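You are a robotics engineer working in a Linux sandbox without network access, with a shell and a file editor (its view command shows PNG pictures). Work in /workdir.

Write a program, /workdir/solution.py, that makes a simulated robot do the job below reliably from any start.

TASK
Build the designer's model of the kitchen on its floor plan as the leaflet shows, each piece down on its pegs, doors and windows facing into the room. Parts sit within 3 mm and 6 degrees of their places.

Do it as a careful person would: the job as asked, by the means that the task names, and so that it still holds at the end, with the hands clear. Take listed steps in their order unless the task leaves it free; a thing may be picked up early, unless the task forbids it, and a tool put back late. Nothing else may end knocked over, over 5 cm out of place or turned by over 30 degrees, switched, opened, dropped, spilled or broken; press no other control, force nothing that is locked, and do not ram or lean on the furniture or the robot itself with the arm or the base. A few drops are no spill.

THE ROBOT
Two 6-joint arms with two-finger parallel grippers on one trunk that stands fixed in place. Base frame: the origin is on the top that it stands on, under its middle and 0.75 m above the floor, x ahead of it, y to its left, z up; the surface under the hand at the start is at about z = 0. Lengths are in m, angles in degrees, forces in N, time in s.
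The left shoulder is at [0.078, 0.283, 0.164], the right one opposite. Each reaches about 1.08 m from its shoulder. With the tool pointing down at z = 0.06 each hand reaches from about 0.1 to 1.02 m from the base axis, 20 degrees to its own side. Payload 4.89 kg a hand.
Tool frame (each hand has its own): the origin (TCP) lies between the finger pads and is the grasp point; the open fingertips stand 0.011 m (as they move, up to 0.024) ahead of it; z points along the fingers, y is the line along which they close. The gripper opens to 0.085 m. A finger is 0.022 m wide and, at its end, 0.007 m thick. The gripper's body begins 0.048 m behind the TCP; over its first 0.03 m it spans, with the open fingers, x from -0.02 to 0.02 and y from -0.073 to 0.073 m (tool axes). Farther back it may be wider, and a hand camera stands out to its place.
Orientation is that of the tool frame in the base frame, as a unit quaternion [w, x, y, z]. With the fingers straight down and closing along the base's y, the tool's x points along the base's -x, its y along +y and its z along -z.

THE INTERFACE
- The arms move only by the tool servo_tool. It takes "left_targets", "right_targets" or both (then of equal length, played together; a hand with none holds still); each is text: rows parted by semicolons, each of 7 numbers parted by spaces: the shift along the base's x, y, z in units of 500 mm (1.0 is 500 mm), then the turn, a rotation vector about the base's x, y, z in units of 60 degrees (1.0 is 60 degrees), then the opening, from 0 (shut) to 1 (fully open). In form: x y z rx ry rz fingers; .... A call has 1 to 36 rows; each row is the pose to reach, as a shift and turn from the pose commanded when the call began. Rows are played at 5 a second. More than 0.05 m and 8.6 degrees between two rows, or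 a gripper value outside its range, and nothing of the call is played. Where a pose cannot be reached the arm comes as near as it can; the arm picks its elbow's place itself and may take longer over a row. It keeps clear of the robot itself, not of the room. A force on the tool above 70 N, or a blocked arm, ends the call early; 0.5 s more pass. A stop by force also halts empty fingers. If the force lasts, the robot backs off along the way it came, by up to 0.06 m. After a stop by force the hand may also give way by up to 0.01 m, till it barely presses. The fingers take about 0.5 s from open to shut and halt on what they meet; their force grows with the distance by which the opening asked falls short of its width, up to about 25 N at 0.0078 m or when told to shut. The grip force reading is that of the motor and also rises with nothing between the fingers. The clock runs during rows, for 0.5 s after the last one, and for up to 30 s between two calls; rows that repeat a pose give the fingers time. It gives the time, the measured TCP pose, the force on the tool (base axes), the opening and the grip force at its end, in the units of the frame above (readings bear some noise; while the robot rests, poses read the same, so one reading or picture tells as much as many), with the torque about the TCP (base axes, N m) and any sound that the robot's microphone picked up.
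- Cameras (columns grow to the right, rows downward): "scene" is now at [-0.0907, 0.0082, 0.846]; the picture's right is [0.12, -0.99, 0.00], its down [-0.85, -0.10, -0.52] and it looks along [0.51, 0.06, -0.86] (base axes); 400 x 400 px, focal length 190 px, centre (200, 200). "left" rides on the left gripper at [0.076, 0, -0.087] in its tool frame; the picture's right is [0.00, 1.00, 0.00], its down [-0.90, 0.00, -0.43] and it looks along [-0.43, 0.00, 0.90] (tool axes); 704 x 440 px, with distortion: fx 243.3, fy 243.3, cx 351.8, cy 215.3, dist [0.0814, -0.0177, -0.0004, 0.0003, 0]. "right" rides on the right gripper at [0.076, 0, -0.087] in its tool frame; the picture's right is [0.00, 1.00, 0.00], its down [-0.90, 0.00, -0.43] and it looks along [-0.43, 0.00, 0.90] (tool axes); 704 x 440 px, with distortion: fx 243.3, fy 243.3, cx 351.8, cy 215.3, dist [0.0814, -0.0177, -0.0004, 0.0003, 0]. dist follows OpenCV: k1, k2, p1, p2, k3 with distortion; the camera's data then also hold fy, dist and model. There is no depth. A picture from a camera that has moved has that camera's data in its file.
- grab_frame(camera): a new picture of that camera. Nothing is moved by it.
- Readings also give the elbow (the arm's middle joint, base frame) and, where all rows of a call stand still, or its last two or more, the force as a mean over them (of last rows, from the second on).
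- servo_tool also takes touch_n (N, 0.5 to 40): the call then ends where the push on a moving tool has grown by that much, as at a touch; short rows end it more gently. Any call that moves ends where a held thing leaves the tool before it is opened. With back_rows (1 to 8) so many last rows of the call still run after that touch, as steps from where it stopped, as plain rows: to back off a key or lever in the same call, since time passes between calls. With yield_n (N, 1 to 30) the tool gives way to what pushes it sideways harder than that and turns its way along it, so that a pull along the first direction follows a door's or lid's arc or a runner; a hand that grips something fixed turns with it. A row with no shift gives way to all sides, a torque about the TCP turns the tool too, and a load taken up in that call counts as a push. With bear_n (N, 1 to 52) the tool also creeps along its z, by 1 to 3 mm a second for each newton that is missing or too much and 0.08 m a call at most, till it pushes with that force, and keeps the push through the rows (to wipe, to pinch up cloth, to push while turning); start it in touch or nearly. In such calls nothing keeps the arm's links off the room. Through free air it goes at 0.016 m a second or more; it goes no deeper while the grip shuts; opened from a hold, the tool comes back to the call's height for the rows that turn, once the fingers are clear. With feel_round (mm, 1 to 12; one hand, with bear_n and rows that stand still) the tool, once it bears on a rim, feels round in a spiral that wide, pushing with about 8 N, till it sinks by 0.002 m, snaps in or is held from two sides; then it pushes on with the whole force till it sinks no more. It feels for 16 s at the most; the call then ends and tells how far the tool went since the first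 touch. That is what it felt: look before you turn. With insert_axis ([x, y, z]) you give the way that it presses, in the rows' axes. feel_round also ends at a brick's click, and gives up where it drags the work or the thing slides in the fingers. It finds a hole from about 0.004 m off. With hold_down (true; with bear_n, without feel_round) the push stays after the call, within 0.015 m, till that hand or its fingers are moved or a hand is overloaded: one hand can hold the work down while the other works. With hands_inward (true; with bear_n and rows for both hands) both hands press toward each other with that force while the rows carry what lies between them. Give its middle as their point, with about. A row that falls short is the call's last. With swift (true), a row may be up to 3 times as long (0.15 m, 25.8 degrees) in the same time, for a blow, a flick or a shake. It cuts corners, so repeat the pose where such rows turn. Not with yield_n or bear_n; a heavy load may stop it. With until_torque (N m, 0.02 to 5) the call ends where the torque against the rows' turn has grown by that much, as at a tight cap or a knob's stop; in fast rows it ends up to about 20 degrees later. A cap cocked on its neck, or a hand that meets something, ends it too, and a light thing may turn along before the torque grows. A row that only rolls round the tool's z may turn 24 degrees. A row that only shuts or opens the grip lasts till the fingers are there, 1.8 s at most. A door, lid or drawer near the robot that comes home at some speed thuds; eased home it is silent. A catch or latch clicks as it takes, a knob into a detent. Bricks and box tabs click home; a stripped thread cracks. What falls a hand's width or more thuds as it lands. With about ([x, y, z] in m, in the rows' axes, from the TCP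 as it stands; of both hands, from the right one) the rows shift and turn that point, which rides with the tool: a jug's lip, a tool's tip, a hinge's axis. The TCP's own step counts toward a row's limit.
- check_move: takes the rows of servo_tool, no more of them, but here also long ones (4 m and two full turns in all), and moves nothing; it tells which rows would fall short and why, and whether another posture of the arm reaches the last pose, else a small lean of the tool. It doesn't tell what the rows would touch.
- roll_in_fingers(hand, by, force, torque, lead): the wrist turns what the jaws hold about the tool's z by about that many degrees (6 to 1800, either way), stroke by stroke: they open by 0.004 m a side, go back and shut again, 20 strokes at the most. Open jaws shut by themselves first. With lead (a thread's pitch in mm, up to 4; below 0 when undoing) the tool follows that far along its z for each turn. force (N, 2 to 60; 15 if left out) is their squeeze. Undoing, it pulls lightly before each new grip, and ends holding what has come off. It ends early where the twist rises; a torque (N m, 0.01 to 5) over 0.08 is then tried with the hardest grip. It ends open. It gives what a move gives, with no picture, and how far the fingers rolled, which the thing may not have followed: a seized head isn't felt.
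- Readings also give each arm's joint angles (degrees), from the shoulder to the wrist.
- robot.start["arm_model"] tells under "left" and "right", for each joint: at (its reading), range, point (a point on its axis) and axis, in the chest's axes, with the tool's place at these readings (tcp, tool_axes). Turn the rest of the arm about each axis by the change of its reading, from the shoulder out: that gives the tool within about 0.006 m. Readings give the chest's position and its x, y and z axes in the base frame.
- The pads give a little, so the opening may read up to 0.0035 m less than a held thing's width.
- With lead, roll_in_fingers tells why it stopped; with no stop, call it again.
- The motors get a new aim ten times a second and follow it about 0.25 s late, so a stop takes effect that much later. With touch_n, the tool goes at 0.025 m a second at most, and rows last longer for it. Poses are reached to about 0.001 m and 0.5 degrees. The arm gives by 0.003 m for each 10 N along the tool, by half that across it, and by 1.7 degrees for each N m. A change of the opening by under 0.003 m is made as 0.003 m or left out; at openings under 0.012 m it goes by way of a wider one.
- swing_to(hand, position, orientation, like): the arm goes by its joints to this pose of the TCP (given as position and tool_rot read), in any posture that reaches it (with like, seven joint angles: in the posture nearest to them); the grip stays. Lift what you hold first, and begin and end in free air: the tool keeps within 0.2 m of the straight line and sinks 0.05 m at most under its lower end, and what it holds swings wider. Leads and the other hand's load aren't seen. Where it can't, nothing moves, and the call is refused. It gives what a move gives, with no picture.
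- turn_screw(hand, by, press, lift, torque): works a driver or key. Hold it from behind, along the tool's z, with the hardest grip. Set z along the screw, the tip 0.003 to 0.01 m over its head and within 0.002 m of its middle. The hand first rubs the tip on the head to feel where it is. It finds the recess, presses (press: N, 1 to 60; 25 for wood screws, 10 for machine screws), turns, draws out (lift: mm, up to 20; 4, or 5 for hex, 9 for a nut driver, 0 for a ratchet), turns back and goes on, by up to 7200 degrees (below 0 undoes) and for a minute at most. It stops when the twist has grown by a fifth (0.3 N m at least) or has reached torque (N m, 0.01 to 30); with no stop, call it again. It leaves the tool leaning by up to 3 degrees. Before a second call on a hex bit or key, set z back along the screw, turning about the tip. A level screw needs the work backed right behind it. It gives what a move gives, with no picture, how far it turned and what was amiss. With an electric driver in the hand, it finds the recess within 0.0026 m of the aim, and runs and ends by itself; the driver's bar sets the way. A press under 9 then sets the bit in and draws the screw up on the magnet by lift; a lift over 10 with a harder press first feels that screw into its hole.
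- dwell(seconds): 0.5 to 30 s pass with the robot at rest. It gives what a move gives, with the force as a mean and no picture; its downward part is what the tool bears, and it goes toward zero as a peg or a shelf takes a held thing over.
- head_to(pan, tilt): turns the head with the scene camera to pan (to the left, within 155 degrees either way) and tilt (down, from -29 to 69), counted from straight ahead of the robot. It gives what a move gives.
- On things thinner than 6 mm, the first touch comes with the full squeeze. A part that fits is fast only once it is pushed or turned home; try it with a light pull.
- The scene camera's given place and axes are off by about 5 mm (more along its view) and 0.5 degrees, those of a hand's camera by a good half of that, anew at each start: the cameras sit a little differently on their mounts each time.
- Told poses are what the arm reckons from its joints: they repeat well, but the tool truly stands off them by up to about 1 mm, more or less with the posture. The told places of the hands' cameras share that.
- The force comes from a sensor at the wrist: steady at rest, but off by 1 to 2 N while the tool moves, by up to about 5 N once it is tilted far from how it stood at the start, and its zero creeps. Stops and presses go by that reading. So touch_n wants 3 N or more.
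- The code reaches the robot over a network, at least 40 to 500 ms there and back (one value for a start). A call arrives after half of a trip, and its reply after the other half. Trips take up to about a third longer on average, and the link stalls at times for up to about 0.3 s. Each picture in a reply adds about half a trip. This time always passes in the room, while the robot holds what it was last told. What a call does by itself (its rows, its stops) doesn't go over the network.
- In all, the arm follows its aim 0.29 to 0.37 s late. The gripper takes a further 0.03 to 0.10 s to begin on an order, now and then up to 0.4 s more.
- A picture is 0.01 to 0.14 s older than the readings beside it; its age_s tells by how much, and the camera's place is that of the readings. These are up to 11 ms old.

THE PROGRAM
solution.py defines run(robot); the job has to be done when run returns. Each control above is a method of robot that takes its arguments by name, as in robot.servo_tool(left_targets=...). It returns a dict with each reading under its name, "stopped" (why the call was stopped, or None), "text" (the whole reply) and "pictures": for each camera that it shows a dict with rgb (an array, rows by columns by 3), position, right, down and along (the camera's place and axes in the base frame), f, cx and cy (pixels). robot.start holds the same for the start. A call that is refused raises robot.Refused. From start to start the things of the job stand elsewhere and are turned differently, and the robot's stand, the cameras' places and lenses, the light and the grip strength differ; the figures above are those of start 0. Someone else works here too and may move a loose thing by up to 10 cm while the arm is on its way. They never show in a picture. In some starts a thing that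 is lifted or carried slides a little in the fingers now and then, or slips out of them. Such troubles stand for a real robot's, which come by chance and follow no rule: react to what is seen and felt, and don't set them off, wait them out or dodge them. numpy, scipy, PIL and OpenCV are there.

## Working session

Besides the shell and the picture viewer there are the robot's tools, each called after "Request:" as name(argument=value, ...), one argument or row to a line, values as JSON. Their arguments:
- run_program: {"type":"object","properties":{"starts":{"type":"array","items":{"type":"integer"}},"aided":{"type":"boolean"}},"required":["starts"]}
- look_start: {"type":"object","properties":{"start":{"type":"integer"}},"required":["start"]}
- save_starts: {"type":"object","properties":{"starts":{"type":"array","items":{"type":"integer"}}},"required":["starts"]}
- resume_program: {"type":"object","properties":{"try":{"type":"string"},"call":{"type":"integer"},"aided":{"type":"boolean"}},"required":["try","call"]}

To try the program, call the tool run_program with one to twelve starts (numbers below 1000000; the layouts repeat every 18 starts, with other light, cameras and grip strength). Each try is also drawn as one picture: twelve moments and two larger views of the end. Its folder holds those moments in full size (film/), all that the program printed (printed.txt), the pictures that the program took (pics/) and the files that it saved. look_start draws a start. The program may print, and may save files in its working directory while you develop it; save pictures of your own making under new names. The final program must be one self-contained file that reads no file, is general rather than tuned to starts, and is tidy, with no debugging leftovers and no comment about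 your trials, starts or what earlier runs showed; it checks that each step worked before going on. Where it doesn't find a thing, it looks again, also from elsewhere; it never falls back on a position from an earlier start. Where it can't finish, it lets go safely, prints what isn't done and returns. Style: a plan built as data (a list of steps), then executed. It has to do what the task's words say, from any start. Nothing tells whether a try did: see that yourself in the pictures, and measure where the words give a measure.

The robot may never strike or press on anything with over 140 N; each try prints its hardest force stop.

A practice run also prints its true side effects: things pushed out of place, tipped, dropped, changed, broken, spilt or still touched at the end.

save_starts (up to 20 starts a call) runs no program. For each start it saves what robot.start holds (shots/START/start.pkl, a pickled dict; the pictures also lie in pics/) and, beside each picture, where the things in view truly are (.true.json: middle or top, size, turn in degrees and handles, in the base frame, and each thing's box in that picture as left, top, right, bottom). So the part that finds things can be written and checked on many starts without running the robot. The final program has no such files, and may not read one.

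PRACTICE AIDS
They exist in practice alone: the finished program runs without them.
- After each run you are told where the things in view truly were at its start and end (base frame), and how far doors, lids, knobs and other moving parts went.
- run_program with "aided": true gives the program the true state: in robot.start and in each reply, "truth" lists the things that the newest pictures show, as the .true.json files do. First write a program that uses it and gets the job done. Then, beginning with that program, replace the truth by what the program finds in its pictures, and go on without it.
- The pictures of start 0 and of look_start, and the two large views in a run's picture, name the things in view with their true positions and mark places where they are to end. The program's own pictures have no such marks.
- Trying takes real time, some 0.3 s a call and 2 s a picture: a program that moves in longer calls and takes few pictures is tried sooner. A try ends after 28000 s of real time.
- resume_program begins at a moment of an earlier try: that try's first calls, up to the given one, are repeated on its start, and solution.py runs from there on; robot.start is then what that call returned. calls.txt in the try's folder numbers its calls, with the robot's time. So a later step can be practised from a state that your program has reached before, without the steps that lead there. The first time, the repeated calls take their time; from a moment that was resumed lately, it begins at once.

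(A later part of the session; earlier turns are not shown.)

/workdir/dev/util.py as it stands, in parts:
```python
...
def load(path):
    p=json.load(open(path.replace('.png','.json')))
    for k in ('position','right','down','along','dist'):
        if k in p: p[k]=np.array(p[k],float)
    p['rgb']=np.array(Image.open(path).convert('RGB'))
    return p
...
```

View /workdir/start0/pics/000_scene.png

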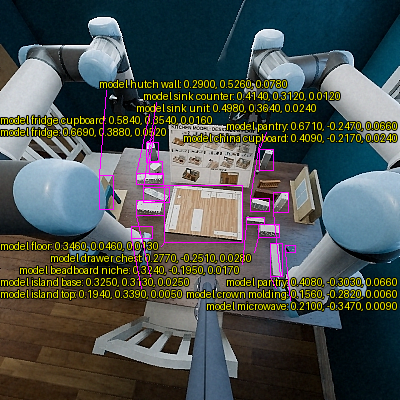

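```bash
cd /workdir; cat runs/014_start0/printed.txt; echo; cat runs/014_start10/printed.txt | head -60; head -50 alltruth.txt; cat dev/t24.py dev/t8.py dev/t39.py dev/t40.py dev/t43.py
```

```text
   105 survey [0.3455, 0.0448] -88.75 missing [] [('china', 68), ('balus', 68), ('drawe', 68), ('islan', 68), ('fridg', 65), ('arch', 58)]
   148 face drawer chest True [0.65, -0.07] looks 1
   148 PICK drawer chest right at [0.277, -0.252, 0.025] yaw -91 w33 o49 contact [-0.0, 0.0, 35.0] lean [-0.0, -0.0]
   159   confirm 0.87/89 moved [0.0, 0.0, 0.0] 0.0 true-est [-0.2, 1.0]
   162   confirm 0.97/89 moved [-0.0, 0.1, 0.0] 0.2 true-est [-0.3, 1.0]
   172   width 32.8 force [-0.1, -0.4, -1.5] torque [0.06, 0.0, -0.01]
   179   sight 0.89/294 1.00/74 at [-1.4, 0.8, 17.0] [-0.1, -0.2, 0.6] slid [-1.0, -0.5, 1.6] [0.0, -0.2, 0.1] sd 0.31 plate [0.3, -1.5] -0.5
   184   sight 0.86/264 0.96/73 at [0.2, 0.1, 8.1] [-0.2, 0.4, 0.1] slid [-1.0, -0.8, 1.8] [-0.0, -0.0, 0.2] sd 0.34 plate [0.0, -0.1] 0.01
   190   push True force [-0.2, -0.2, 5.7] off [0.5, -0.1, 2.3]
   190   sight 0.84/229 0.99/75 at [0.1, 0.5, 1.1] [0.1, 0.2, 0.1] slid [-0.8, -0.5, 1.5] [-0.1, 0.2, 0.2] sd 0.29 plate [0.0, 0.2] -0.01
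   195   check True 0.90/506 0.92/87 [0.9, 0.6, 0.3] [-0.1, -0.2, -0.1]
   210 face fridge True [0.0, 0.43] looks 1
   210 PICK fridge left at [0.67, 0.39, 0.049] yaw -157 w50 o66 contact [0.0, -0.0, 83.0] lean [0.0, -0.0]
   218   confirm 0.96/85 moved [0.0, 0.0, -0.0] -0.0 true-est [-1.2, -1.5]
   221   confirm 0.96/129 moved [0.0, 0.1, -0.0] 0.1 true-est [-1.2, -1.4]
   231   width 49.9 force [-0.4, 1.1, -1.5] torque [-0.14, -0.06, -0.03]
   242   sight 0.90/611 0.96/94 at [-0.5, 0.8, 16.7] [-0.0, 0.3, -0.4] slid [-0.2, 1.3, 1.1] [-0.1, 0.0, 0.1] sd 0.29 plate [0.6, 0.7] 0.57
   247   sight 0.92/594 0.92/95 at [0.2, 0.0, 7.8] [0.0, -0.2, 0.1] slid [0.1, 1.0, 1.0] [-0.2, -0.0, 0.2] sd 0.31 plate [-0.0, 0.2] 0.09
   254   push True force [1.0, -0.7, 4.0] off [-0.1, -0.4, 1.9]
   254   sight 0.93/558 0.86/94 at [0.0, -0.6, 0.8] [0.1, -0.1, -0.2] slid [-0.5, 0.6, 1.4] [0.1, -0.0, 0.3] sd 0.31 plate [-0.1, 0.1] 0.0
   258   check True 0.96/816 0.97/133 [-0.4, -0.8, 0.7] [-0.3, 0.3, 0.0]
   258 face beadboard niche True [0.0, 0.41] looks 0
   258 PICK beadboard niche right at [0.324, -0.195, 0.014] yaw -90 w18 o34 contact [-0.0, 0.0, 14.0] lean [0.0, 0.0]
   270   confirm 1.00/78 moved [0.0, 0.0, 0.0] -0.0 true-est [-0.1, 0.5]
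   273   confirm 0.87/77 moved [-0.1, -0.1, 0.0] -0.1 true-est [-0.0, 0.4]
   283   width 17.9 force [-0.2, -0.8, -0.8] torque [0.1, -0.01, 0.0]
   290   sight 0.88/406 0.95/43 at [0.5, 2.1, 17.2] [0.1, 0.1, 0.5] slid [0.2, -0.5, 1.5] [0.0, -0.0, 0.1] sd 0.43 plate [-0.3, -2.3] -0.63
   294   sight 0.92/378 1.00/43 at [-0.4, 0.1, 8.0] [0.2, 0.1, -0.0] slid [0.1, -0.5, 1.6] [0.1, -0.0, 0.0] sd 0.43 plate [-0.0, -0.2] -0.02
   301   push True force [-2.0, -1.5, 7.5] off [0.5, -0.4, 2.7]
   301   sight 0.92/360 1.00/43 at [0.6, 0.2, 0.8] [-0.1, -0.2, -0.0] slid [0.3, -0.7, 1.1] [0.0, -0.3, 0.1] sd 0.43 plate [-0.1, 0.0] 0.02
   306   check True 0.93/558 0.88/77 [0.5, 0.3, 1.2] [-0.0, -0.4, -0.1]
   322 face fridge cupboard True [0.82, 0.0] looks 1
   322 PICK fridge cupboard left at [0.584, 0.353, 0.016] yaw 148 w50 o66 contact [0.0, -0.0, 17.0] lean [0.0, 0.0]
   329   confirm 1.00/81 moved [0.0, 0.0, 0.0] 0.0 true-est [-0.2, 0.7]
   332   confirm 1.00/101 moved [-0.1, -0.1, 0.0] 0.2 true-est [-0.3, 0.7]
   342   width 49.9 force [-0.3, 1.2, -1.9] torque [-0.16, 0.0, -0.02]
   354   sight 0.94/830 1.00/54 at [0.1, -2.7, 16.9] [0.6, -0.3, -0.9] slid [-0.0, -1.6, 1.3] [0.2, -0.1, 0.2] sd 0.32 plate [0.5, 0.9] 0.69
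   359   sight 0.95/806 0.98/54 at [-0.2, 0.2, 8.2] [-0.2, 0.2, 0.3] slid [0.3, -1.3, 1.0] [0.0, -0.2, 0.3] sd 0.32 plate [0.2, 0.1] -0.0
   366   push True force [-1.3, 1.0, 5.8] off [0.1, -0.3, 1.8]
   366   sight 0.92/779 1.00/53 at [0.2, 0.4, 0.7] [0.2, -0.1, -0.1] slid [-0.0, -1.2, 0.9] [-0.1, -0.3, 0.3] sd 0.37 plate [-0.2, -0.0] -0.03
   371   check True 0.95/934 0.96/101 [-0.1, -0.3, 1.2] [-0.2, -0.1, 0.1]
   385 face pantry True [0.83, 0.0] looks 1
   385 PICK pantry right at [0.408, -0.303, 0.063] yaw -100 w33 o49 contact [-0.0, 0.0, 112.0] lean [0.0, 0.0]
   397   confirm 0.85/78 moved [0.0, -0.0, 0.0] -0.0 true-est [0.1, 0.0]
   399   confirm 0.83/104 moved [-0.0, -0.0, 0.0] -0.0 true-est [0.1, 0.0]
   409   width 32.8 force [-0.5, -1.1, -1.9] torque [0.14, -0.08, -0.01]
   418   sight 0.96/491 0.88/90 at [8.6, -8.7, 92.4] [-0.3, 0.4, 0.7] slid [-0.5, -0.8, 0.5] [-0.3, 0.0, -0.0] sd 0.35 plate [-0.5, -1.4] -0.64
   427   sight 0.91/442 1.00/16 at [-0.7, 0.7, 7.9] [0.2, 0.4, 0.2] slid [-0.4, -0.8, 0.3] [-0.2, 0.5, -0.0] sd 3.22 plate [0.0, -0.1] 0.0
   434   push True force [-2.3, 1.8, 6.8] off [0.6, 0.4, 3.3]
   434   sight 0.94/437 1.00/16 at [-2.0, 0.1, 1.9] [-0.2, 1.0, -0.2] slid [-0.0, -0.8, 0.0] [-0.2, 1.5, -0.0] sd 3.17 plate [0.0, 0.2] -0.0
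   445   watch True
   445   sight 0.91/382 0.89/664 0.80/110 at [1.6, -0.9, 7.7] [-0.2, 0.1, -0.5] slid [1.1, -1.1, -0.9] [-0.3, 0.9, -0.0] sd 0.45 plate [-0.1, -0.0] 0.08
   452   push True force [-0.2, -2.4, 5.8] off [-0.0, 0.1, 2.0]
   452   sight 0.90/385 0.88/642 0.82/105 at [0.0, -0.6, 0.8] [-0.2, -0.1, 0.1] slid [1.1, -1.3, -0.9] [-0.4, 1.2, -0.1] sd 0.46 plate [0.1, -0.1] -0.03
   464   check True 0.93/654 0.74/42 [0.2, 0.4, 0.6] [-0.3, -0.1, 0.2]
   464 face china cupboard True [0.0, 2.89] looks 0
   464 PICK china cupboard right at [0.41, -0.218, 0.024] yaw -101 w22 o38 contact [-0.0, 0.0, 32.0] lean [0.0, -0.0]
   471   confirm 0.74/81 moved [0.0, 0.0, 0.0] 0.0 true-est [-1.2, 0.7]
   474   confirm 0.76/80 moved [0.1, -0.1, 0.0] -0.5 true-est [-1.1, 0.7]
   484   width 22.1 force [-0.4, -0.9, -1.3] torque [0.1, -0.05, -0.01]
   492   sight 0.91/458 0.80/60 at [9.6, -0.4, 17.7] [-0.0, -0.0, -0.1] slid [0.0, -0.3, 1.7] [-0.1, -0.2, 0.1] sd 0.44 plate [-0.1, -0.3] -0.03
   497   sight 0.87/392 0.90/31 at [0.6, 0.6, 7.3] [-0.0, -0.4, -0.1] slid [0.2, -0.5, 1.2] [-0.1, -0.7, 0.1] sd 0.87 plate [-0.0, -0.1] -0.01
   504   push True force [-1.1, 0.1, 4.7] off [-0.0, 0.1, 2.5]
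   504   sight 0.90/373 0.96/26 at [-0.0, -0.8, 0.7] [0.0, -0.2, 0.4] slid [0.0, -0.4, 1.2] [-0.1, -0.5, 0.1] sd 0.87 plate [-0.4, 0.8] -0.07
   509   check True 0.91/579 0.85/72 [-0.0, 0.3, 1.2] [0.0, -0.2, 0.3]
   520 face pantry True [-0.46, 0.0] looks 1
   520 PICK pantry right at [0.672, -0.247, 0.063] yaw -12 w33 o49 contact [-0.0, 0.0, 110.0] lean [-0.0, 0.0]
   527   confirm 0.79/102 moved [0.2, -0.1, 0.0] 0.9 true-est [-0.8, 0.5]
   538   width 32.8 force [0.3, -1.1, -1.4] torque [0.14, 0.04, 0.01]
   548   sight 0.96/368 0.98/49 at [8.5, -0.6, 17.1] [0.2, 0.7, 0.1] slid [0.1, -0.2, 1.4] [0.1, 0.7, -0.0] sd 1.25 plate [-0.4, 0.4] -0.01
   554   sight 0.92/368 0.94/36 at [0.0, -1.0, 7.5] [-0.1, 0.1, 0.0] slid [-0.3, -0.7, 1.6] [0.0, 1.0, -0.0] sd 2.71 plate [-0.3, -0.0] 0.12
   560   push True force [-0.6, 0.2, 5.6] off [0.1, 0.7, 1.9]
   560   sight 0.98/343 1.00/30 at [0.8, -0.5, 0.7] [-0.2, -0.6, -0.2] slid [-0.7, -0.7, 1.8] [0.0, 0.2, -0.0] sd 2.76 plate [-0.5, 0.3] 0.08
   565   check True 0.90/501 0.94/70 [0.2, -0.5, 1.8] [-0.3, 0.2, 0.1]
   565 PICK crown molding right at [0.155, -0.283, 0.006] yaw 2 w33 o49 contact [17.0, 0.0, 9.0] lean [-1.0, 33.0]
   574   confirm 0.61/114 moved [0.0, 0.0, 0.0] -0.0 true-est [1.5, 0.8]
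   577   confirm 0.64/116 moved [-0.4, 0.0, 0.0] 0.0 true-est [1.8, 0.8]
   587   width 32.8 force [0.4, -0.7, -3.4] torque [0.04, 0.28, -0.08]
   590 STOPPED stopped in row 4 (right hand): the held thing left the tool; the commanded pose is now the measured one
At the crown molding: the right arm was stopped in row 4 (right hand): the held thing left the tool; the commanded pose is now the measured one.
   630 search [0.2, -0.28, 0.09] missing [] [('arch', 58, [0.29, 0.473, 0.078], False), ('crown', 74, [0.16, -0.282, 0.007], True), ('crown', 43, [0.152, -0.197, 0.007], True), ('crown', 42, [0.328, -0.11, 0.038], True)]
   630 face crown molding True [0.0, -0.87] looks 0
   630 PICK crown molding right at [0.16, -0.282, 0.007] yaw 0 w33 o49 contact [7.0, 0.0, 9.0] lean [-2.0, 33.0]
   645   confirm 0.80/114 moved [0.0, 0.0, 0.0] 0.0 true-est [-0.4, 0.1]
   648   confirm 0.63/107 moved [0.1, -0.2, -0.1] -0.0 true-est [-0.4, 0.2]
   658   width 33.3 force [0.5, -0.6, -4.0] torque [0.01, 0.32, -0.08]
   671   sight 0.95/687 0.62/55 at [-0.4, -0.2, 15.6] [-0.1, 0.4, -0.3] slid [0.3, 0.2, 0.0] [0.0, 0.2, -0.1] sd 1.07 plate [0.9, 0.2] -0.11
   675   sight 0.97/675 0.54/56 at [-0.2, 0.3, 7.8] [-0.2, -0.0, -0.2] slid [0.4, 0.8, 0.2] [0.0, 0.3, -0.2] sd 1.08 plate [0.0, 0.3] -0.0
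   682   push True force [-0.7, 0.1, 10.9] off [0.9, -0.6, 4.4]
   682   sight 0.96/677 0.75/59 at [0.3, -0.9, 8.3] [-0.1, 3.1, 0.4] slid [0.6, -0.9, 4.6] [0.0, 3.0, -0.2] sd 2.01 plate [-0.0, -0.0] -0.01
   691   watch True
   691   sight 0.98/663 0.89/360 0.74/172 at [2.9, -1.8, 12.2] [-0.2, 3.5, 0.6] slid [3.3, -0.8, 2.7] [-0.0, 3.8, 0.2] sd 0.23 plate [-0.1, -0.1] 0.0
   698   push False force [-2.6, 0.5, 9.8] off [0.6, -0.1, 4.2]
   700   sight 0.94/685 0.83/459 0.71/167 at [0.1, 0.7, 9.0] [0.1, 0.9, -0.2] slid [2.8, -0.4, 3.0] [0.0, 4.7, 0.4] sd 0.49 plate [-0.3, 0.4] 0.07
   707   push False force [-1.7, 0.0, 9.0] off [0.7, -0.1, 4.4]
   709   sight 0.92/633 0.83/472 0.76/161 at [-0.4, 1.7, 9.0] [0.3, 1.5, 0.1] slid [3.6, -0.3, 2.6] [0.1, 6.4, 0.6] sd 0.28 plate [0.1, -0.2] -0.03
   715   push False force [-1.0, 0.9, 9.2] off [0.4, 0.0, 4.4]
   717   sight 0.96/545 0.86/436 0.59/177 at [1.2, -0.6, 7.3] [0.0, 0.2, 0.6] slid [4.4, -0.5, 1.4] [0.2, 6.4, 1.0] sd 0.38 plate [0.2, 0.1] 0.0
   723   push False force [-0.9, -0.5, 7.8] off [0.1, 0.1, 2.5]
   725   sight 0.90/572 0.78/434 0.55/166 at [-0.5, 0.6, 8.1] [0.0, -0.4, 0.2] slid [4.8, -0.3, 0.6] [0.3, 6.2, 0.9] sd 0.40 plate [0.1, -0.2] -0.07
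   731   push False force [-0.7, 1.0, 6.3] off [-0.2, 0.2, 2.3]
   733   sight 0.95/553 0.85/439 0.58/166 at [1.5, -0.0, 8.4] [0.2, 0.1, 0.2] slid [4.9, -0.2, 0.7] [0.3, 6.4, 1.0] sd 0.39 plate [-0.2, 0.1] 0.07
   739   push False force [-1.5, -0.2, 6.0] off [0.4, 0.1, 2.2]
   741   sight 0.92/581 0.69/462 0.62/169 at [0.6, 2.0, 8.1] [0.1, -0.1, -0.2] slid [6.1, 0.0, -0.6] [0.4, 6.5, 0.8] sd 0.42 plate [-0.2, 0.1] -0.05
   749   push True force [-0.7, 0.5, 11.8] off [0.5, -0.3, 4.5]
   749   sight 0.93/546 0.79/374 0.63/172 at [-0.2, -1.3, 4.5] [0.2, -0.1, 0.3] slid [4.7, -0.5, 0.6] [0.4, 6.5, 1.0] sd 0.36 plate [0.3, 0.0] 0.02
   753   sight 0.94/561 0.78/331 0.59/176 at [1.3, -1.7, 9.5] [0.0, 0.1, 0.4] slid [6.1, -0.5, -0.6] [0.5, 6.7, 0.9] sd 0.38 plate [-0.1, -0.3] -0.07
   759   push False force [-1.3, 0.3, 9.3] off [0.5, -0.1, 3.5]
   761   sight 0.96/580 0.85/463 0.67/166 at [2.1, 1.6, 8.4] [0.2, 2.1, -0.2] slid [6.4, 0.3, -0.7] [0.5, 8.6, 1.0] sd 0.42 plate [-0.1, 0.4] 0.1
   768   push False force [-2.2, 0.7, 7.5] off [-0.3, -0.3, 3.6]
At the crown molding: the crown molding doesn't go on its pegs.
Not done: still holding.
   770 end cpu 130 pics 101

   118 survey [0.3541, -0.0588] -84.62 missing ['microwave'] [('beadb', 69), ('fridg', 69), ('balus', 66), ('arch', 62)]
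   196 search [-0.08, -0.06, 0.01] missing [] [('arch', 62, [0.343, 0.357, 0.078], False), ('micro', 60, [-0.286, -0.148, 0.011], True), ('micro', 48, [-0.077, 0.067, 0.013], True), ('micro', 43, [-0.078, 0.067, 0.009], False)]
   196 face drawer chest True [0.0, -2.74] looks 0
   196 PICK drawer chest right at [0.299, -0.329, 0.025] yaw 0 w33 o49 contact [-0.0, 0.0, 35.0] lean [-0.0, -0.0]
   215   confirm 0.83/89 moved [0.0, 0.0, 0.0] 0.0 true-est [0.1, 0.4]
   219   confirm 0.99/91 moved [0.7, 0.4, 0.0] -0.0 true-est [-0.5, -0.1]
   230   width 32.9 force [0.1, 0.4, -1.0] torque [-0.08, 0.01, -0.03]
   240   sight 0.92/294 0.95/77 at [-1.3, 1.3, 17.2] [-0.2, 0.3, 0.4] slid [-0.7, 0.2, 1.8] [0.0, 0.4, -0.2] sd 0.33 plate [0.2, -1.3] -0.51
   245   sight 0.89/270 0.95/77 at [0.3, 0.2, 8.0] [-0.1, 0.4, -0.2] slid [-1.1, -0.1, 1.9] [-0.0, 0.6, -0.2] sd 0.30 plate [-0.2, -0.1] 0.03
   252   push True force [-1.0, -1.4, 5.3] off [0.5, 0.4, 2.9]
   252   sight 0.83/215 0.97/77 at [-0.4, 0.6, 1.8] [0.1, 0.4, 0.1] slid [-1.1, 0.1, 2.0] [-0.0, 0.8, -0.2] sd 0.31 plate [-0.1, 0.1] 0.03
   258   check True 0.88/542 0.86/92 [0.2, 0.8, 1.8] [0.0, -0.1, 0.1]
   258 face fridge True [0.0, -0.47] looks 0
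   258 PICK fridge left at [0.536, 0.264, 0.049] yaw 42 w50 o66 contact [0.0, -0.0, 83.0] lean [0.0, 0.0]
At the fridge: the right hand has no room.
   258 face fridge True [0.0, -0.47] looks 0
   258 PICK fridge left at [0.536, 0.264, 0.049] yaw 42 w50 o66 contact [0.0, -0.0, 83.0] lean [0.0, 0.0]
At the fridge: the right hand has no room.
   258 face fridge True [0.0, -0.47] looks 0
   258 PICK fridge left at [0.536, 0.264, 0.049] yaw 42 w50 o66 contact [0.0, -0.0, 83.0] lean [0.0, 0.0]
At the fridge: the right hand has no room.
   258 face fridge True [0.0, -0.47] looks 0
   258 PICK fridge left at [0.536, 0.264, 0.049] yaw 42 w50 o66 contact [0.0, -0.0, 83.0] lean [0.0, 0.0]
At the fridge: the right hand has no room.
   258 face fridge True [0.0, -0.47] looks 0
   258 PICK fridge left at [0.536, 0.264, 0.049] yaw 42 w50 o66 contact [0.0, -0.0, 83.0] lean [0.0, 0.0]
At the fridge: the right hand has no room.
   258 face fridge True [0.0, -0.47] looks 0
   258 PICK fridge left at [0.536, 0.264, 0.049] yaw 42 w50 o66 contact [0.0, -0.0, 83.0] lean [0.0, 0.0]
At the fridge: the right hand has no room.
   258 face fridge True [0.0, -0.47] looks 0
   258 PICK fridge left at [0.536, 0.264, 0.049] yaw 42 w50 o66 contact [0.0, -0.0, 83.0] lean [0.0, 0.0]
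At the fridge: the right hand has no room.
Not done: the fridge isn't in its place.
   258 end cpu 96 pics 30
--- 0 16
   beadboard niche    [0.324, -0.195, 0.017] [0.079, 0.018, 0.033] -90.0 0 [0.0, 0.033] []
   china cupboard     [0.409, -0.217, 0.024] [0.079, 0.022, 0.047] -100.0 0 [0.0, 0.047] []
   crown molding      [0.156, -0.282, 0.006] [0.136, 0.033, 0.012] 1.0 0 [0.0, 0.012] []
   drawer chest       [0.277, -0.251, 0.028] [0.079, 0.033, 0.056] -90.0 0 [0.0, 0.056] []
   floor              [0.346, 0.046, 0.013] [0.356, 0.262, 0.026] -89.0 0 [0.0, 0.026] []
   fridge             [0.669, 0.388, 0.052] [0.05, 0.042, 0.104] -156.0 0 [0.0, 0.104] []
   fridge cupboard    [0.584, 0.354, 0.016] [0.05, 0.042, 0.032] 147.0 0 [0.0, 0.032] []
   hutch wall         [0.29, 0.526, 0.078] [0.224, 0.012, 0.14] 4.0 0 [0.008, 0.148] []
   island base        [0.325, 0.313, 0.025] [0.048, 0.118, 0.049] -180.0 0 [0.0, 0.049] []
   island top         [0.194, 0.339, 0.005] [0.055, 0.126, 0.01] 15.0 0 [0.0, 0.01] []
   microwave          [0.21, -0.347, 0.009] [0.02, 0.028, 0.017] 34.0 0 [0.0, 0.017] []
   pantry             [0.408, -0.303, 0.066] [0.027, 0.033, 0.131] -100.0 0 [0.0, 0.131] []
   pantry             [0.671, -0.247, 0.066] [0.027, 0.033, 0.131] -13.0 0 [0.0, 0.131] []
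   pedal bin          [0.624, -0.215, 0.012] [0.016, 0.016, 0.023] 128.0 0 [0.0, 0.023] []
   sink counter       [0.414, 0.312, 0.012] [0.034, 0.135, 0.024] 162.0 0 [0.0, 0.024] []
   sink unit          [0.498, 0.364, 0.024] [0.032, 0.133, 0.047] -168.0 0 [0.0, 0.047] []
--- 1 16
   beadboard niche    [0.349, -0.204, 0.017] [0.079, 0.018, 0.033] -83.0 0 [0.0, 0.033] []
   china cupboard     [0.42, -0.194, 0.024] [0.079, 0.022, 0.047] -91.0 0 [0.0, 0.047] []
   crown molding      [0.152, -0.341, 0.006] [0.136, 0.033, 0.012] -86.0 0 [0.0, 0.012] []
   drawer chest       [0.278, -0.197, 0.028] [0.079, 0.033, 0.056] 118.0 0 [0.0, 0.056] []
   floor              [0.364, 0.051, 0.013] [0.356, 0.262, 0.026] -91.0 0 [0.0, 0.026] []
   fridge             [0.566, 0.331, 0.052] [0.05, 0.042, 0.104] 43.0 0 [0.0, 0.104] []
   fridge cupboard    [0.66, 0.401, 0.016] [0.05, 0.042, 0.032] 77.0 0 [0.0, 0.032] []
   hutch wall         [0.334, 0.503, 0.078] [0.224, 0.012, 0.14] -4.0 0 [0.008, 0.148] []
   island base        [0.327, 0.329, 0.025] [0.048, 0.118, 0.049] 177.0 0 [0.0, 0.049] []
   island top         [0.244, 0.343, 0.005] [0.055, 0.126, 0.01] -8.0 0 [0.0, 0.01] []
   microwave          [0.607, -0.237, 0.009] [0.02, 0.028, 0.017] -129.0 0 [0.0, 0.017] []
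   pantry             [0.14, -0.214, 0.066] [0.027, 0.033, 0.131] -40.0 0 [0.0, 0.131] []
   pantry             [0.369, -0.286, 0.066] [0.027, 0.033, 0.131] -92.0 0 [0.0, 0.131] []
   pedal bin          [0.6, -0.366, 0.012] [0.016, 0.016, 0.023] -66.0 0 [0.0, 0.023] []
   sink counter       [0.525, 0.483, 0.012] [0.034, 0.135, 0.024] -5.0 0 [0.0, 0.024] []
   sink unit          [0.473, 0.325, 0.024] [0.032, 0.133, 0.047] -172.0 0 [0.0, 0.047] []
--- 2 16
   arch               [0.318, 0.48, 0.078] [0.116, 0.012, 0.14] -2.0 0 [0.008, 0.148] []
   beadboard niche    [0.263, -0.283, 0.017] [0.079, 0.018, 0.033] -50.0 0 [0.0, 0.033] []
   china cupboard     [0.389, -0.202, 0.024] [0.079, 0.022, 0.047] 70.0 0 [0.0, 0.047] []
   crown molding      [0.272, -0.189, 0.006] [0.136, 0.033, 0.012] -2.0 0 [0.0, 0.012] []
   drawer chest       [0.625, -0.249, 0.028] [0.079, 0.033, 0.056] -155.0 0 [0.0, 0.056] []
   floor              [0.35, 0.058, 0.013] [0.356, 0.262, 0.026] -94.0 0 [0.0, 0.026] []
   fridge             [0.601, 0.327, 0.052] [0.05, 0.042, 0.104] -62.0 0 [0.0, 0.104] []
   fridge cupboard    [0.513, 0.328, 0.016] [0.05, 0.042, 0.032] 71.0 0 [0.0, 0.032] []
   hutch wall         [0.319, 0.53, 0.078] [0.224, 0.012, 0.14] -2.0 0 [0.008, 0.148] []
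   island base        [0.367, 0.336, 0.025] [0.048, 0.118, 0.049] 93.0 0 [0.0, 0.049] []
   microwave          [0.403, -0.304, 0.009] [0.02, 0.028, 0.017] -51.0 0 [0.0, 0.017] []
   pantry             [0.253, 0.151, 0.034] [0.027, 0.033, 0.131] -173.0 90 [0.02, 0.047] []
   pantry             [0.555, -0.447, 0.066] [0.027, 0.033, 0.131] 98.0 0 [0.0, 0.131] []
   patio door wall    [0.37, -0.377, 0.071] [0.012, 0.236, 0.125] -89.0 0 [0.008, 0.133] []
   sink counter       [0.448, 0.41, 0.012] [0.034, 0.135, 0.024] 83.0 0 [0.0, 0.024] []
from t21 import *
from t14 import closeviews
KD={k.name:k for k in KINDS}
def face_pic(piece, normal, view, others, scale=2.0):
    half = np.multiply(piece.kind.size, MM / 2)
    up = Y if normal[2] else Z
    right = np.cross(up, normal)
    mg=max(2*MM, 0)
    across, along = (np.arange(-(abs(way @ half) - mg), abs(way @ half) - mg, MM / scale) for way in (right, up))
    points = apply(piece.pose, piece.kind.middle + normal * half + across[:, None] * right + along[:, None, None] * up)
    pixels = view.project(points)
    hidden = others.grown(3 * MM).hide(view.eye, points[::4, ::4].reshape(-1, 3)).reshape(points[::4, ::4].shape[:2])
    hidden = np.kron(hidden, np.ones((4, 4), bool))[:len(along), :len(across)]
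    # px per mm
    J=np.stack([np.gradient(pixels,axis=1),np.gradient(pixels,axis=0)],-1)*scale
    area=np.abs(np.linalg.det(J)); big=np.linalg.norm(J,axis=(2,3))
    res=area/np.maximum(big,1e-6)
    inner=np.minimum((abs(right@half)-np.abs(across))[None,:],(abs(up@half)-np.abs(along))[:,None])/MM
    return np.log(np.maximum(view.colours(pixels), 0) + 12), view.shows(pixels) & ~hidden & (inner*res>2.5), res
def detail(piece,n,view,others):
    N=piece.pose[:3,:3]@n
    if unit(view.eye-piece.middle-N*abs(n@np.array(piece.kind.size))*MM/2)@N<0.15: return None
    L,sh,res=face_pic(piece,n,view,others)
    sh=ndimage.binary_erosion(sh,np.ones((5,5)))
    if sh.mean()<0.15: return None
    w=sh.astype(np.float32)[...,None]
    out=[]
    for ax in (0,1):
        def sm(s):
            sig=[5,5,0]; sig[ax]=s
            return ndimage.gaussian_filter(L*w,sig)/np.maximum(ndimage.gaussian_filter(w,sig),1e-3)
        D=(sm(1)-sm(4)).mean(2)
        out.append(np.sqrt((D[sh]**2).mean()))
    return max(out),np.median(res[sh]),sh.mean()
def pieces_of(s):
    T=truth(survey(s)); P=[]
    for m,p in pickle.load(open(f'dev/found{s}.pkl','rb')):
        tt=[v for k,v in T.items() if k[0]==m and np.linalg.norm(p[:2,3]-v['centre'][:2])<0.006]
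        yaw=tt[0]['yaw'] if tt and 'yaw' in tt[0] else tt[0]['turn'] if tt else -90 if 'wall' in m else None
        if yaw is not None and abs(wrap(yaw-yaw_of(p)))>90: p=p@flat_pose(0,0,0,180)
        P.append(Piece(KD[m],p))
    return P
if __name__=='__main__':
    import collections; R=collections.defaultdict(list)
    def go(P,V,fx,tag):
        for q in P:
            if q.kind.front is None: continue
            oth=fx+solid_of(o for o in P if o is not q)
            for v in nearest_views(V,q.middle,9):
                st=q.pose; x,C,ms=fit_outline(q.kind.outline,[v],lambda x,_:nudged(st,x),[MM,MM,MM,.1,.1,.5],(2,1.5),oth)
                if share_hit(ms)<0.6: continue
                for sg in (1,-1):
                    d=detail(Piece(q.kind,nudged(st,x)),sg*np.array(q.kind.front,float),v,oth)
                    if d: R[q.kind.name].append((sg,*d,tag))
    for s in range(18): go(pieces_of(s),views_of(s),fixed(s),s)
    go(pieces_of(0),[c[3] for c in closeviews()],fixed(0),-1)
    pickle.dump(dict(R),open('/tmp/R.pkl','wb'))
from dv import *
CAL=pickle.load(open('dev/cal.pkl','rb'))
def views_of(s): return [mkview(x,CAL[s][x['side']]) for x in survey(s)]
def ortho(views,z,xs,ys):
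    G=np.stack(list(np.meshgrid(xs,ys,indexing='ij'))+[np.full((len(xs),len(ys)),z)],-1).astype(np.float32)
    st=[]
    for v in views:
        px=v.project(G); c=v.colours(px,cv2.INTER_LINEAR); c[~v.shows(px)]=np.nan; st.append(c)
    return np.nan_to_num(np.nanmedian(st,0))
if __name__=='__main__':
    ims=[]
    for s in (0,2,5,11,13,15):
        V=views_of(s); ims.append(gam(ortho(V,0,np.arange(1.0,-0.2,-0.0025),np.arange(0.85,-0.85,-0.0025)),0.7))
    sheet(ims,'/tmp/a.png',2)
from t30 import *
from t35 import plan_pic
def at_step(s,name):
    b=Dry(Fake()); b.s=s; b.hints=[]; b.survey(); site=b.site
    for st in PLAN:
        if st.kind.name==name: break
        p=min([p for p in site.loose if p.kind is st.kind],key=lambda p:np.linalg.norm(p.middle-site.floor[:3,3])); site.loose.remove(p); site.built+=(st,)
    for a in b.arms[::-1]: a.move(a.parks[0])
    return b,st,[p for p in site.loose if p.kind is st.kind][0]
if __name__=='__main__':
  for s,name in ((4,'island top'),(1,'crown molding'),(12,'microwave'),(3,'island top'),(3,'crown molding'),(13,'crown molding'),(6,'crown molding')):
    b,st,p=at_step(s,name); t0=time.time(); site=b.site
    t=b.plan(p,[site.floor@st.pose@flat_pose(0,0,0,y) for y in st.kind.free_turns],site.floor[:3,3])
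    print(s,name,round(time.time()-t0),len(b.shunned),t and (t.arm.side,(t.grip.contact/MM).round(),round(t.grip.spread/MM,1),t.grip.tool[:3,2].round(2),t.park[:3,3]),flush=True)
from dry import *
def known(s): return layout(s)
def report(site,K):
    line=[]
    for k in K:
        m=[p for p in site.loose if p.kind is k.kind and np.linalg.norm(p.middle-k.middle)<0.006]
        if not m:
            d=[p for p in site.doubtful if p.kind is k.kind and np.linalg.norm(p.middle-k.middle)<0.006]
            line.append('MISS %s %s %s'%(k.kind.name,k.middle.round(2),[(site.doubtful.index(p),round(p.share,2)) for p in d[:1]]))
        elif m[0].share<0.7: line.append('%s:%d'%(k.kind.name[:5],m[0].share*100))
    for p in site.loose:
        if not any(p.kind is k.kind and np.linalg.norm(p.middle-k.middle)<0.006 for k in K): line.append('FALSE %s %s %.2f'%(p.kind.name,p.middle.round(2),p.share))
    return line
if __name__=='__main__':
  for s in map(int,sys.argv[1:]):
    t0=time.time(); site=Site(CAL[s]['F'],CAL[s]['B'],views_of(s)); site.detect(TABLE_SPAN,False)
    print(s,round(time.time()-t0),'|'.join(report(site,known(s))),'doubt',[(p.kind.name[:5],int(p.share*100)) for p in site.doubtful[:3]],flush=True)
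    pickle.dump(([(p.kind.name,p.pose,p.share) for p in site.loose],[(p.kind.name,p.pose,p.share) for p in site.doubtful]),open(f'dev/det{s}.pkl','wb'))
import dv; _look=dv.Arm.look; _note=dv.Site.note
from dry import *
Arm.look=_look; Site.note=_note
from rp import r1,Run
rng=np.random.default_rng(0)
def glance(p,v,others,frame):
    return fit_pose(p.kind.outline,[v],frame,(2*MM,2*MM,MM,.2,.2,2),(4,2.5,1.5),others,p.kind.middle)
def rival(p,v,others,frame):
    c=apply(frame,p.kind.middle); grid=grid_over(c[0]-0.18,c[0]+0.18,c[1]-0.18,c[1]+0.18); best=0
    G=[g for g in guesses(p.kind,[v],grid,frame[2,3],count=12) if np.linalg.norm(g[:2,3]-frame[:2,3])>0.005 and not Piece(p.kind,g).overlaps(others)]
    for g in G[:6]:
        f=glance(p,v,others,g)
        if np.linalg.norm(f.pose[:2,3]-frame[:2,3])>0.004: best=max(best,f.share*f.count/(f.count+12))
    return best
R=[]
def test(site,v,tag):
    for p in site.loose:
        d=np.linalg.norm(p.middle-v.eye)
        if d<0.34 and nearest_views([v],p.middle,1):
            o=site.sights(p); f=glance(p,v,o,p.pose)
            if f.count<20: continue
            sh=rng.uniform(0.01,0.1)*turn(rng.uniform(0,360)*Z)@X; q=shifted(p.pose,sh); g=glance(p,v,o,q)
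            ok=not Piece(p.kind,q).overlaps(o) and g.count>=20
            R.append((tag,p.kind.name,d,f.count,f.share,rival(p,v,o,p.pose) if f.share<0.75 else 0,g.share if ok else -1,rival(p,v,o,q) if ok else -1))
for s in map(int,sys.argv[1:]):
    if s<0:
        r=Run('014_start0')
        for e in r.events('confirm'):
            b=r.restore(e); test(b.site,r.view(e[1]['pic']),-1)
        continue
    V=views_of(s); site=Site(CAL[s]['F'],CAL[s]['B'],V); L,D=pickle.load(open(f'dev/det{s}.pkl','rb'))
    site.loose=[Piece(KD[n],p,sh) for n,p,sh in L]
    for v in V: test(site,v,s)
pickle.dump(R,open('/tmp/R%s.pkl'%sys.argv[1],'wb'))
```

View /workdir/runs/014_start0/film.png

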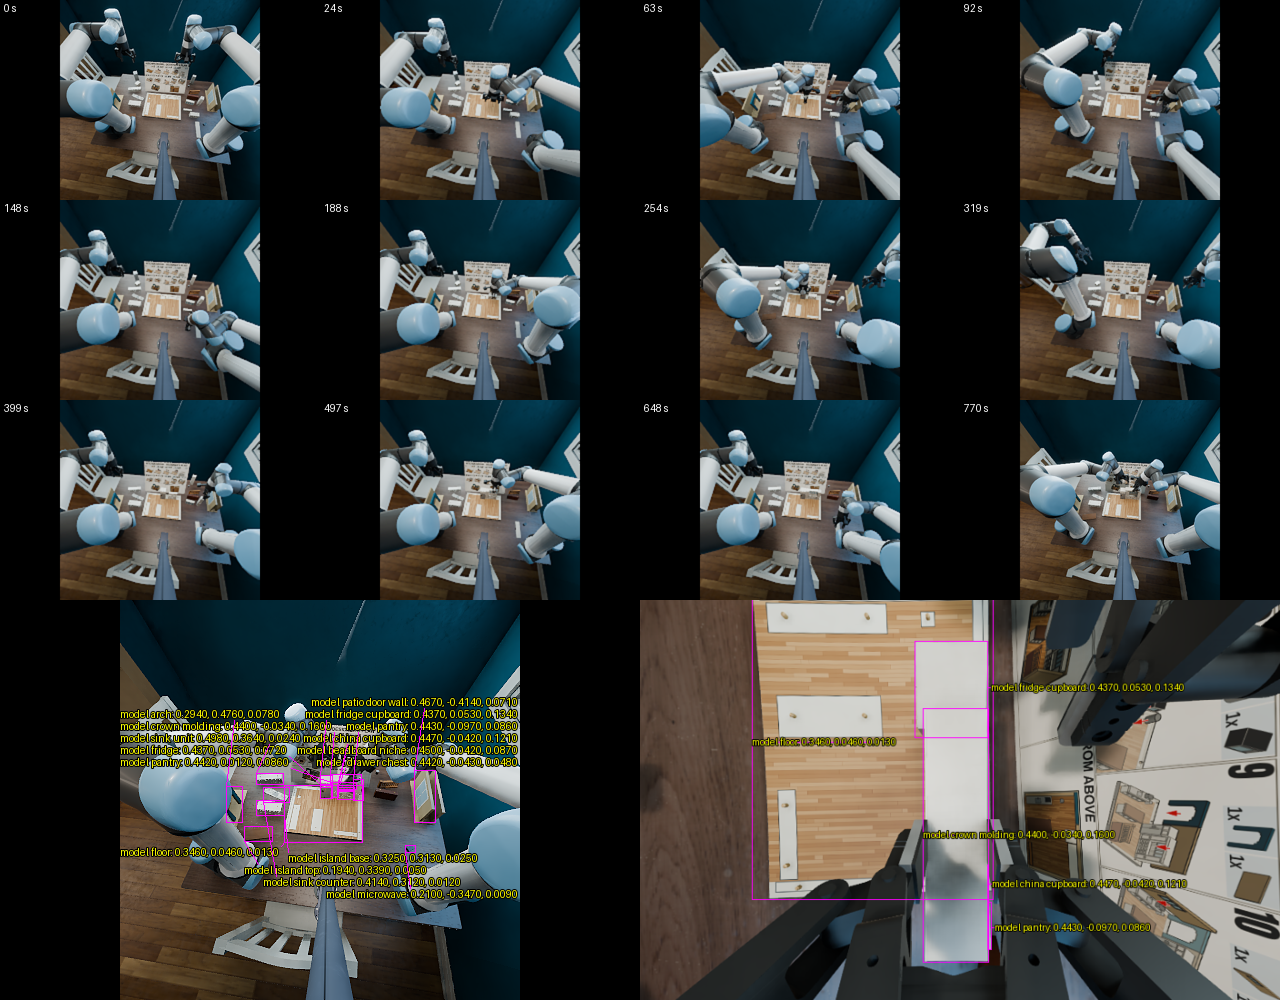

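```bash
cd /workdir; cat dev/x_cal.py; head -c 1500 runs/016_start4/printed.txt; echo; cat dev/t30.py dev/t35.py dev/util.py; tail -5 runs/014_start0/calls.txt | cut -c1-300
```

```text
def run(robot):
    import pickle
    b = Builder(robot); right, left = b.arms; rng=np.random.default_rng(1); out=[]
    def rows(arm, poses):
        return "; ".join(" ".join(f"{v:.6f}" for v in np.r_[(p[:3,3]-arm.aim[:3,3])/0.5, rotvec_of(p@inv(arm.aim))/60, 0.6]) for p in poses)
    def gaps(arm,tool):
        p=arm.posture(tool)
        if p is None: return None
        inner=p.foot+p.upper; hand=hand_at(tool,0.05); oh,ol=arm.other.body()
        return np.array([inner.gap(p.wrist),inner.gap(hand),p.moving.gap(HEAD_POST),p.moving.gap(ol),ol.gap(hand),p.moving.gap(oh)])
    for a in b.arms: a.move(shifted(a.aim,(0.36-a.aim[2,3])*Z)); a.set_opening(0.05)
    left.move(left.parks[0])
    def sample(tag,n,draw,outward):
        k=0
        for _ in range(100000):
            p,lean=draw(); tool=tool_pose(p,rng.uniform(-150,150),lean); g=gaps(right,tool)
            if g is None or not -0.012<(g-[0,0,-0.01,0,0,0]).min()<0.035 or abs(right.posture(tool).twist)>150 or hand_at(tool,0.05).gap(BOUNDS)<0.002: continue
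            far=shifted(tool,outward(p))
            if right.posture(far) is None: continue
            path=right.between(right.aim,far,0.1,30)+right.between(far,tool,0.03,30)
            G=[gaps(right,t) for t in path]
            if any(x is None for x in G) or np.min(G)<g.min()-0.001 or abs(right.yaw_and_lean(far)[0]-right.yaw_and_lean(right.aim)[0])>170: continue
            try: r=robot.check_move(right_targets=rows(right,path))['text']
            except robot.Refused as e: r='REF '+str(e)
            out.append((tag,tool,left.tool,len(path),g,r)); k+=1
            if k==n: break
    def lean(m):
        a=rng.uniform(0,6.283); return rng.uniform(0,m)*np.array([np.cos(a),np.sin(a),0])
    def own():
        a=np.radians(rng.uniform(-20,120)); r=rng.uniform(0.1,0.28)
        return np.array([0.06+r*np.cos(a),-0.42+r*np.sin(a),rng.uniform(0.02,0.15)]),lean(57)
    right.move(tool_pose((0.36,-0.25,0.25),0))
    sample('own',250,own,lambda p:0.1*unit((p-right.shoulder)*[1,1,0]))
    def cross(): return np.array([rng.uniform(0.05,0.3),rng.uniform(0.1,0.44),rng.uniform(0.02,0.1)]),lean(33)
    for k in (0,3):
        right.move(tool_pose((0.36,-0.2,0.2),0))
        left.move(left.parks[k])
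        right.move(tool_pose((0.3,-0.05,0.15),50))
        sample('cross%d'%k,120,cross,lambda p:np.array([0.07,-0.07,0]))
    pickle.dump(out,open('cal.pkl','wb')); print(len(out))
490

from dry import *
def why(room,tool):
    arm=room.arm; posture=arm.posture(tool)
    if posture is None: return None
    moving, inner = posture.moving, posture.foot + posture.upper
    carried = (room.hand + room.load).at(tool)
    return round(posture.heading),round(posture.twist),(np.array([inner.gap(posture.wrist),moving.gap(room.things),inner.gap(room.hand.at(tool)),inner.gap(room.load.at(tool)), moving.gap(room.other_links), moving.gap(room.other_hand),room.other_links.gap(carried), carried.gap(room.other_hand)])/MM).round()
if __name__=='__main__':
  rb=Fake(); b=Dry(rb); b.s=int(sys.argv[1]); b.survey(); site=b.site
  K=KD[sys.argv[2]]
  p=[q for q in site.loose if q.kind is K][0]; th=site.things(p); print(p.pose[:3,3],yaw_of(p.pose))
  G=sorted(grips_for(K,(0,0,1)),key=lambda g:-g.merit(K,(p.pose,p.pose))); a=min(b.arms,key=lambda a:np.linalg.norm(a.shoulder-p.middle)); seen=set()
  for g in G:
    T=p.pose@g.tool; key=tuple(T[:3,:3].round(2).ravel())
    if key in seen: continue
    seen.add(key)
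    print('%.2f'%g.merit(K,(p.pose,p.pose)),(g.contact/MM).round(),T[:3,2].round(2),hand_fits(T,(g.width,g.width+0.016),th+BOUNDS),[why(Room(a,th,a.other.parks[0],K.solid.at(inv(g.tool)),g.width),shifted(T,r*Z)) for r in (0,0.035)])
from dry import *
def plan_pic(site,arms=(),sc=420,label=''):
    im=np.full((int(1.05*sc),int(1.5*sc),3),255,np.uint8)
    def px(p): return np.stack([(0.75-p[...,1])*sc,(0.85-p[...,0])*sc],-1).round().astype(np.int32)
    def boxes(B,col,th=1):
        for c in B.corners():
            h=cv2.convexHull(px(c)); 
            if th<0: cv2.fillPoly(im,[h],col)
            else: cv2.polylines(im,[h],True,col,th)
    boxes(site.leaflet,(150,150,255)); boxes(PLATE.at(site.floor),(200,150,50)); boxes(site.racks,(0,180,0)); boxes(HEAD_POST,(0,0,0))
    for p in site.loose:
        h=p.solid.corners()[...,2].max(); g=int(220-h*1400)
        boxes(p.solid,(g,g,g),-1)
    for p in site.loose: cv2.putText(im,{'island top':'top','island base':'base','sink counter':'cnt','fridge cupboard':'cup'}.get(p.kind.name,p.kind.name[:4]),tuple(px(p.middle)+[4,-4]),0,0.33,(255,0,0))
    for a in arms: cv2.circle(im,tuple(px(a.shoulder)),int(0.082*sc),(0,0,255))
    cv2.putText(im,label,(5,20),0,0.7,(0,0,0))
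    return im
if __name__=='__main__':
    ims=[]
    for s in map(int,sys.argv[1:]):
        b=Dry(Fake()); b.s=s; b.survey(); ims.append(plan_pic(b.site,b.arms,label=str(s)))
    sheet(ims,'/tmp/a.png',3)
import numpy as np, cv2, json, pickle
from PIL import Image
def load(path):
    p=json.load(open(path.replace('.png','.json')))
    for k in ('position','right','down','along','dist'):
        if k in p: p[k]=np.array(p[k],float)
    p['rgb']=np.array(Image.open(path).convert('RGB'))
    return p
def K(p): return np.array([[p['f'],0,p['cx']],[0,p.get('fy',p['f']),p['cy']],[0,0,1.]])
def Rm(p):
    R=np.array([p['right'],p['down'],p['along']]); u,s,v=np.linalg.svd(R); return u@v
def ray(p,uv):
    uv=np.array(uv,float).reshape(-1,1,2)
    n=cv2.undistortPoints(uv,K(p),p.get('dist',np.zeros(5))).reshape(-1,2)
    return np.c_[n,np.ones(len(n))]@Rm(p)
def onz(p,uv,z):
    d=ray(p,uv); t=(z-p['position'][2])/d[:,2]; return p['position']+d*t[:,None]
def proj(p,X):
    X=np.array(X,float).reshape(-1,3); c=(X-p['position'])@Rm(p).T
    return cv2.projectPoints(c,np.zeros(3),np.zeros(3),K(p),p.get('dist',np.zeros(5)))[0].reshape(-1,2)
def tri(obs):
    A=np.zeros((3,3));b=np.zeros(3)
    for p,uv in obs:
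        d=ray(p,uv)[0]; d/=np.linalg.norm(d); M=np.eye(3)-np.outer(d,d); A+=M;b+=M@p['position']
    return np.linalg.solve(A,b)
def sheet(ims,name,cols=2,sc=1.0):
    ims=[Image.fromarray(i) if not isinstance(i,Image.Image) else i for i in ims]
    ims=[i.resize((int(i.width*sc),int(i.height*sc)),Image.LANCZOS) for i in ims]
    w=max(i.width for i in ims);h=max(i.height for i in ims)
    W=Image.new('RGB',(w*cols,h*((len(ims)+cols-1)//cols)))
    for k,i in enumerate(ims): W.paste(i,((k%cols)*w,(k//cols)*h))
    W.save(name)
def gam(im,g=0.6): return (255*(im/255.)**g).astype(np.uint8)
338 761.4 s grab_frame
339 762.2 s grab_frame
340 765.4 s servo_tool
341 767.9 s servo_tool
342 769.9 s servo_tool
```

```bash
cd /workdir; ls runs/016_start4 runs/015_start4; python - <<'E'
import pickle,collections
o=pickle.load(open('runs/016_start4/cal.pkl','rb'))
c=collections.Counter(x[5][:60] for x in o)
import re
seen=set()
for x in o:
    k=re.sub(r'[-\d.]+','#',x[5])
    k=k[:110]
    if k not in seen: seen.add(k); print(x[5][:400].replace('\n',' | ')); print()
    if len(seen)>6: break
E
python dev/t35.py 1 12 11 3 2 5
```

```text
runs/015_start4:
calls.txt
film.png
post.pkl
printed.txt
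solution.py

runs/016_start4:
cal.pkl
calls.txt
film.png
printed.txt
solution.py
every row is in reach

right hand would fall short: row 6 (row 6: the arm would meet the robot's body; short by 0.008 m and 0.0 degrees; no clear posture reaches the last pose from here; it does with the tool turned by [-15.0, 1.0, 0.0] degrees about the base axes)

right hand would fall short: row 6, 7, 8 (row 6: the arm would meet the robot's body; short by 0.007 m and 0.0 degrees; no clear posture reaches the last pose from here; it does with the tool turned by [-4.0, -15.0, 0.0] degrees about the base axes)

right hand would fall short: row 8, 9 (row 8: the arm would meet the robot's body; short by 0.006 m and 0.0 degrees; no clear posture reaches the last pose from here; it does with the tool turned by [1.0, -15.0, -1.0] degrees about the base axes)

right hand would fall short: row 4, 5, 6, 7 (row 4: the arm would meet the robot's body; short by 0.015 m and 0.0 degrees; no clear posture reaches the last pose from here; it does with the tool turned by [-5.0, 24.0, -17.0] degrees about the base axes)

right hand would fall short: row 7, 8, 9 (row 7: the arm would meet the other arm; short by 0.019 m and 0.0 degrees; no clear posture reaches the last pose from here)

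right hand would fall short: row 6, 7 (row 6: the arm would meet the other arm; short by 0.008 m and 0.0 degrees; no clear posture reaches the last pose from here; it does with the tool turned by [3.0, 13.0, -6.0] degrees about the base axes)
```

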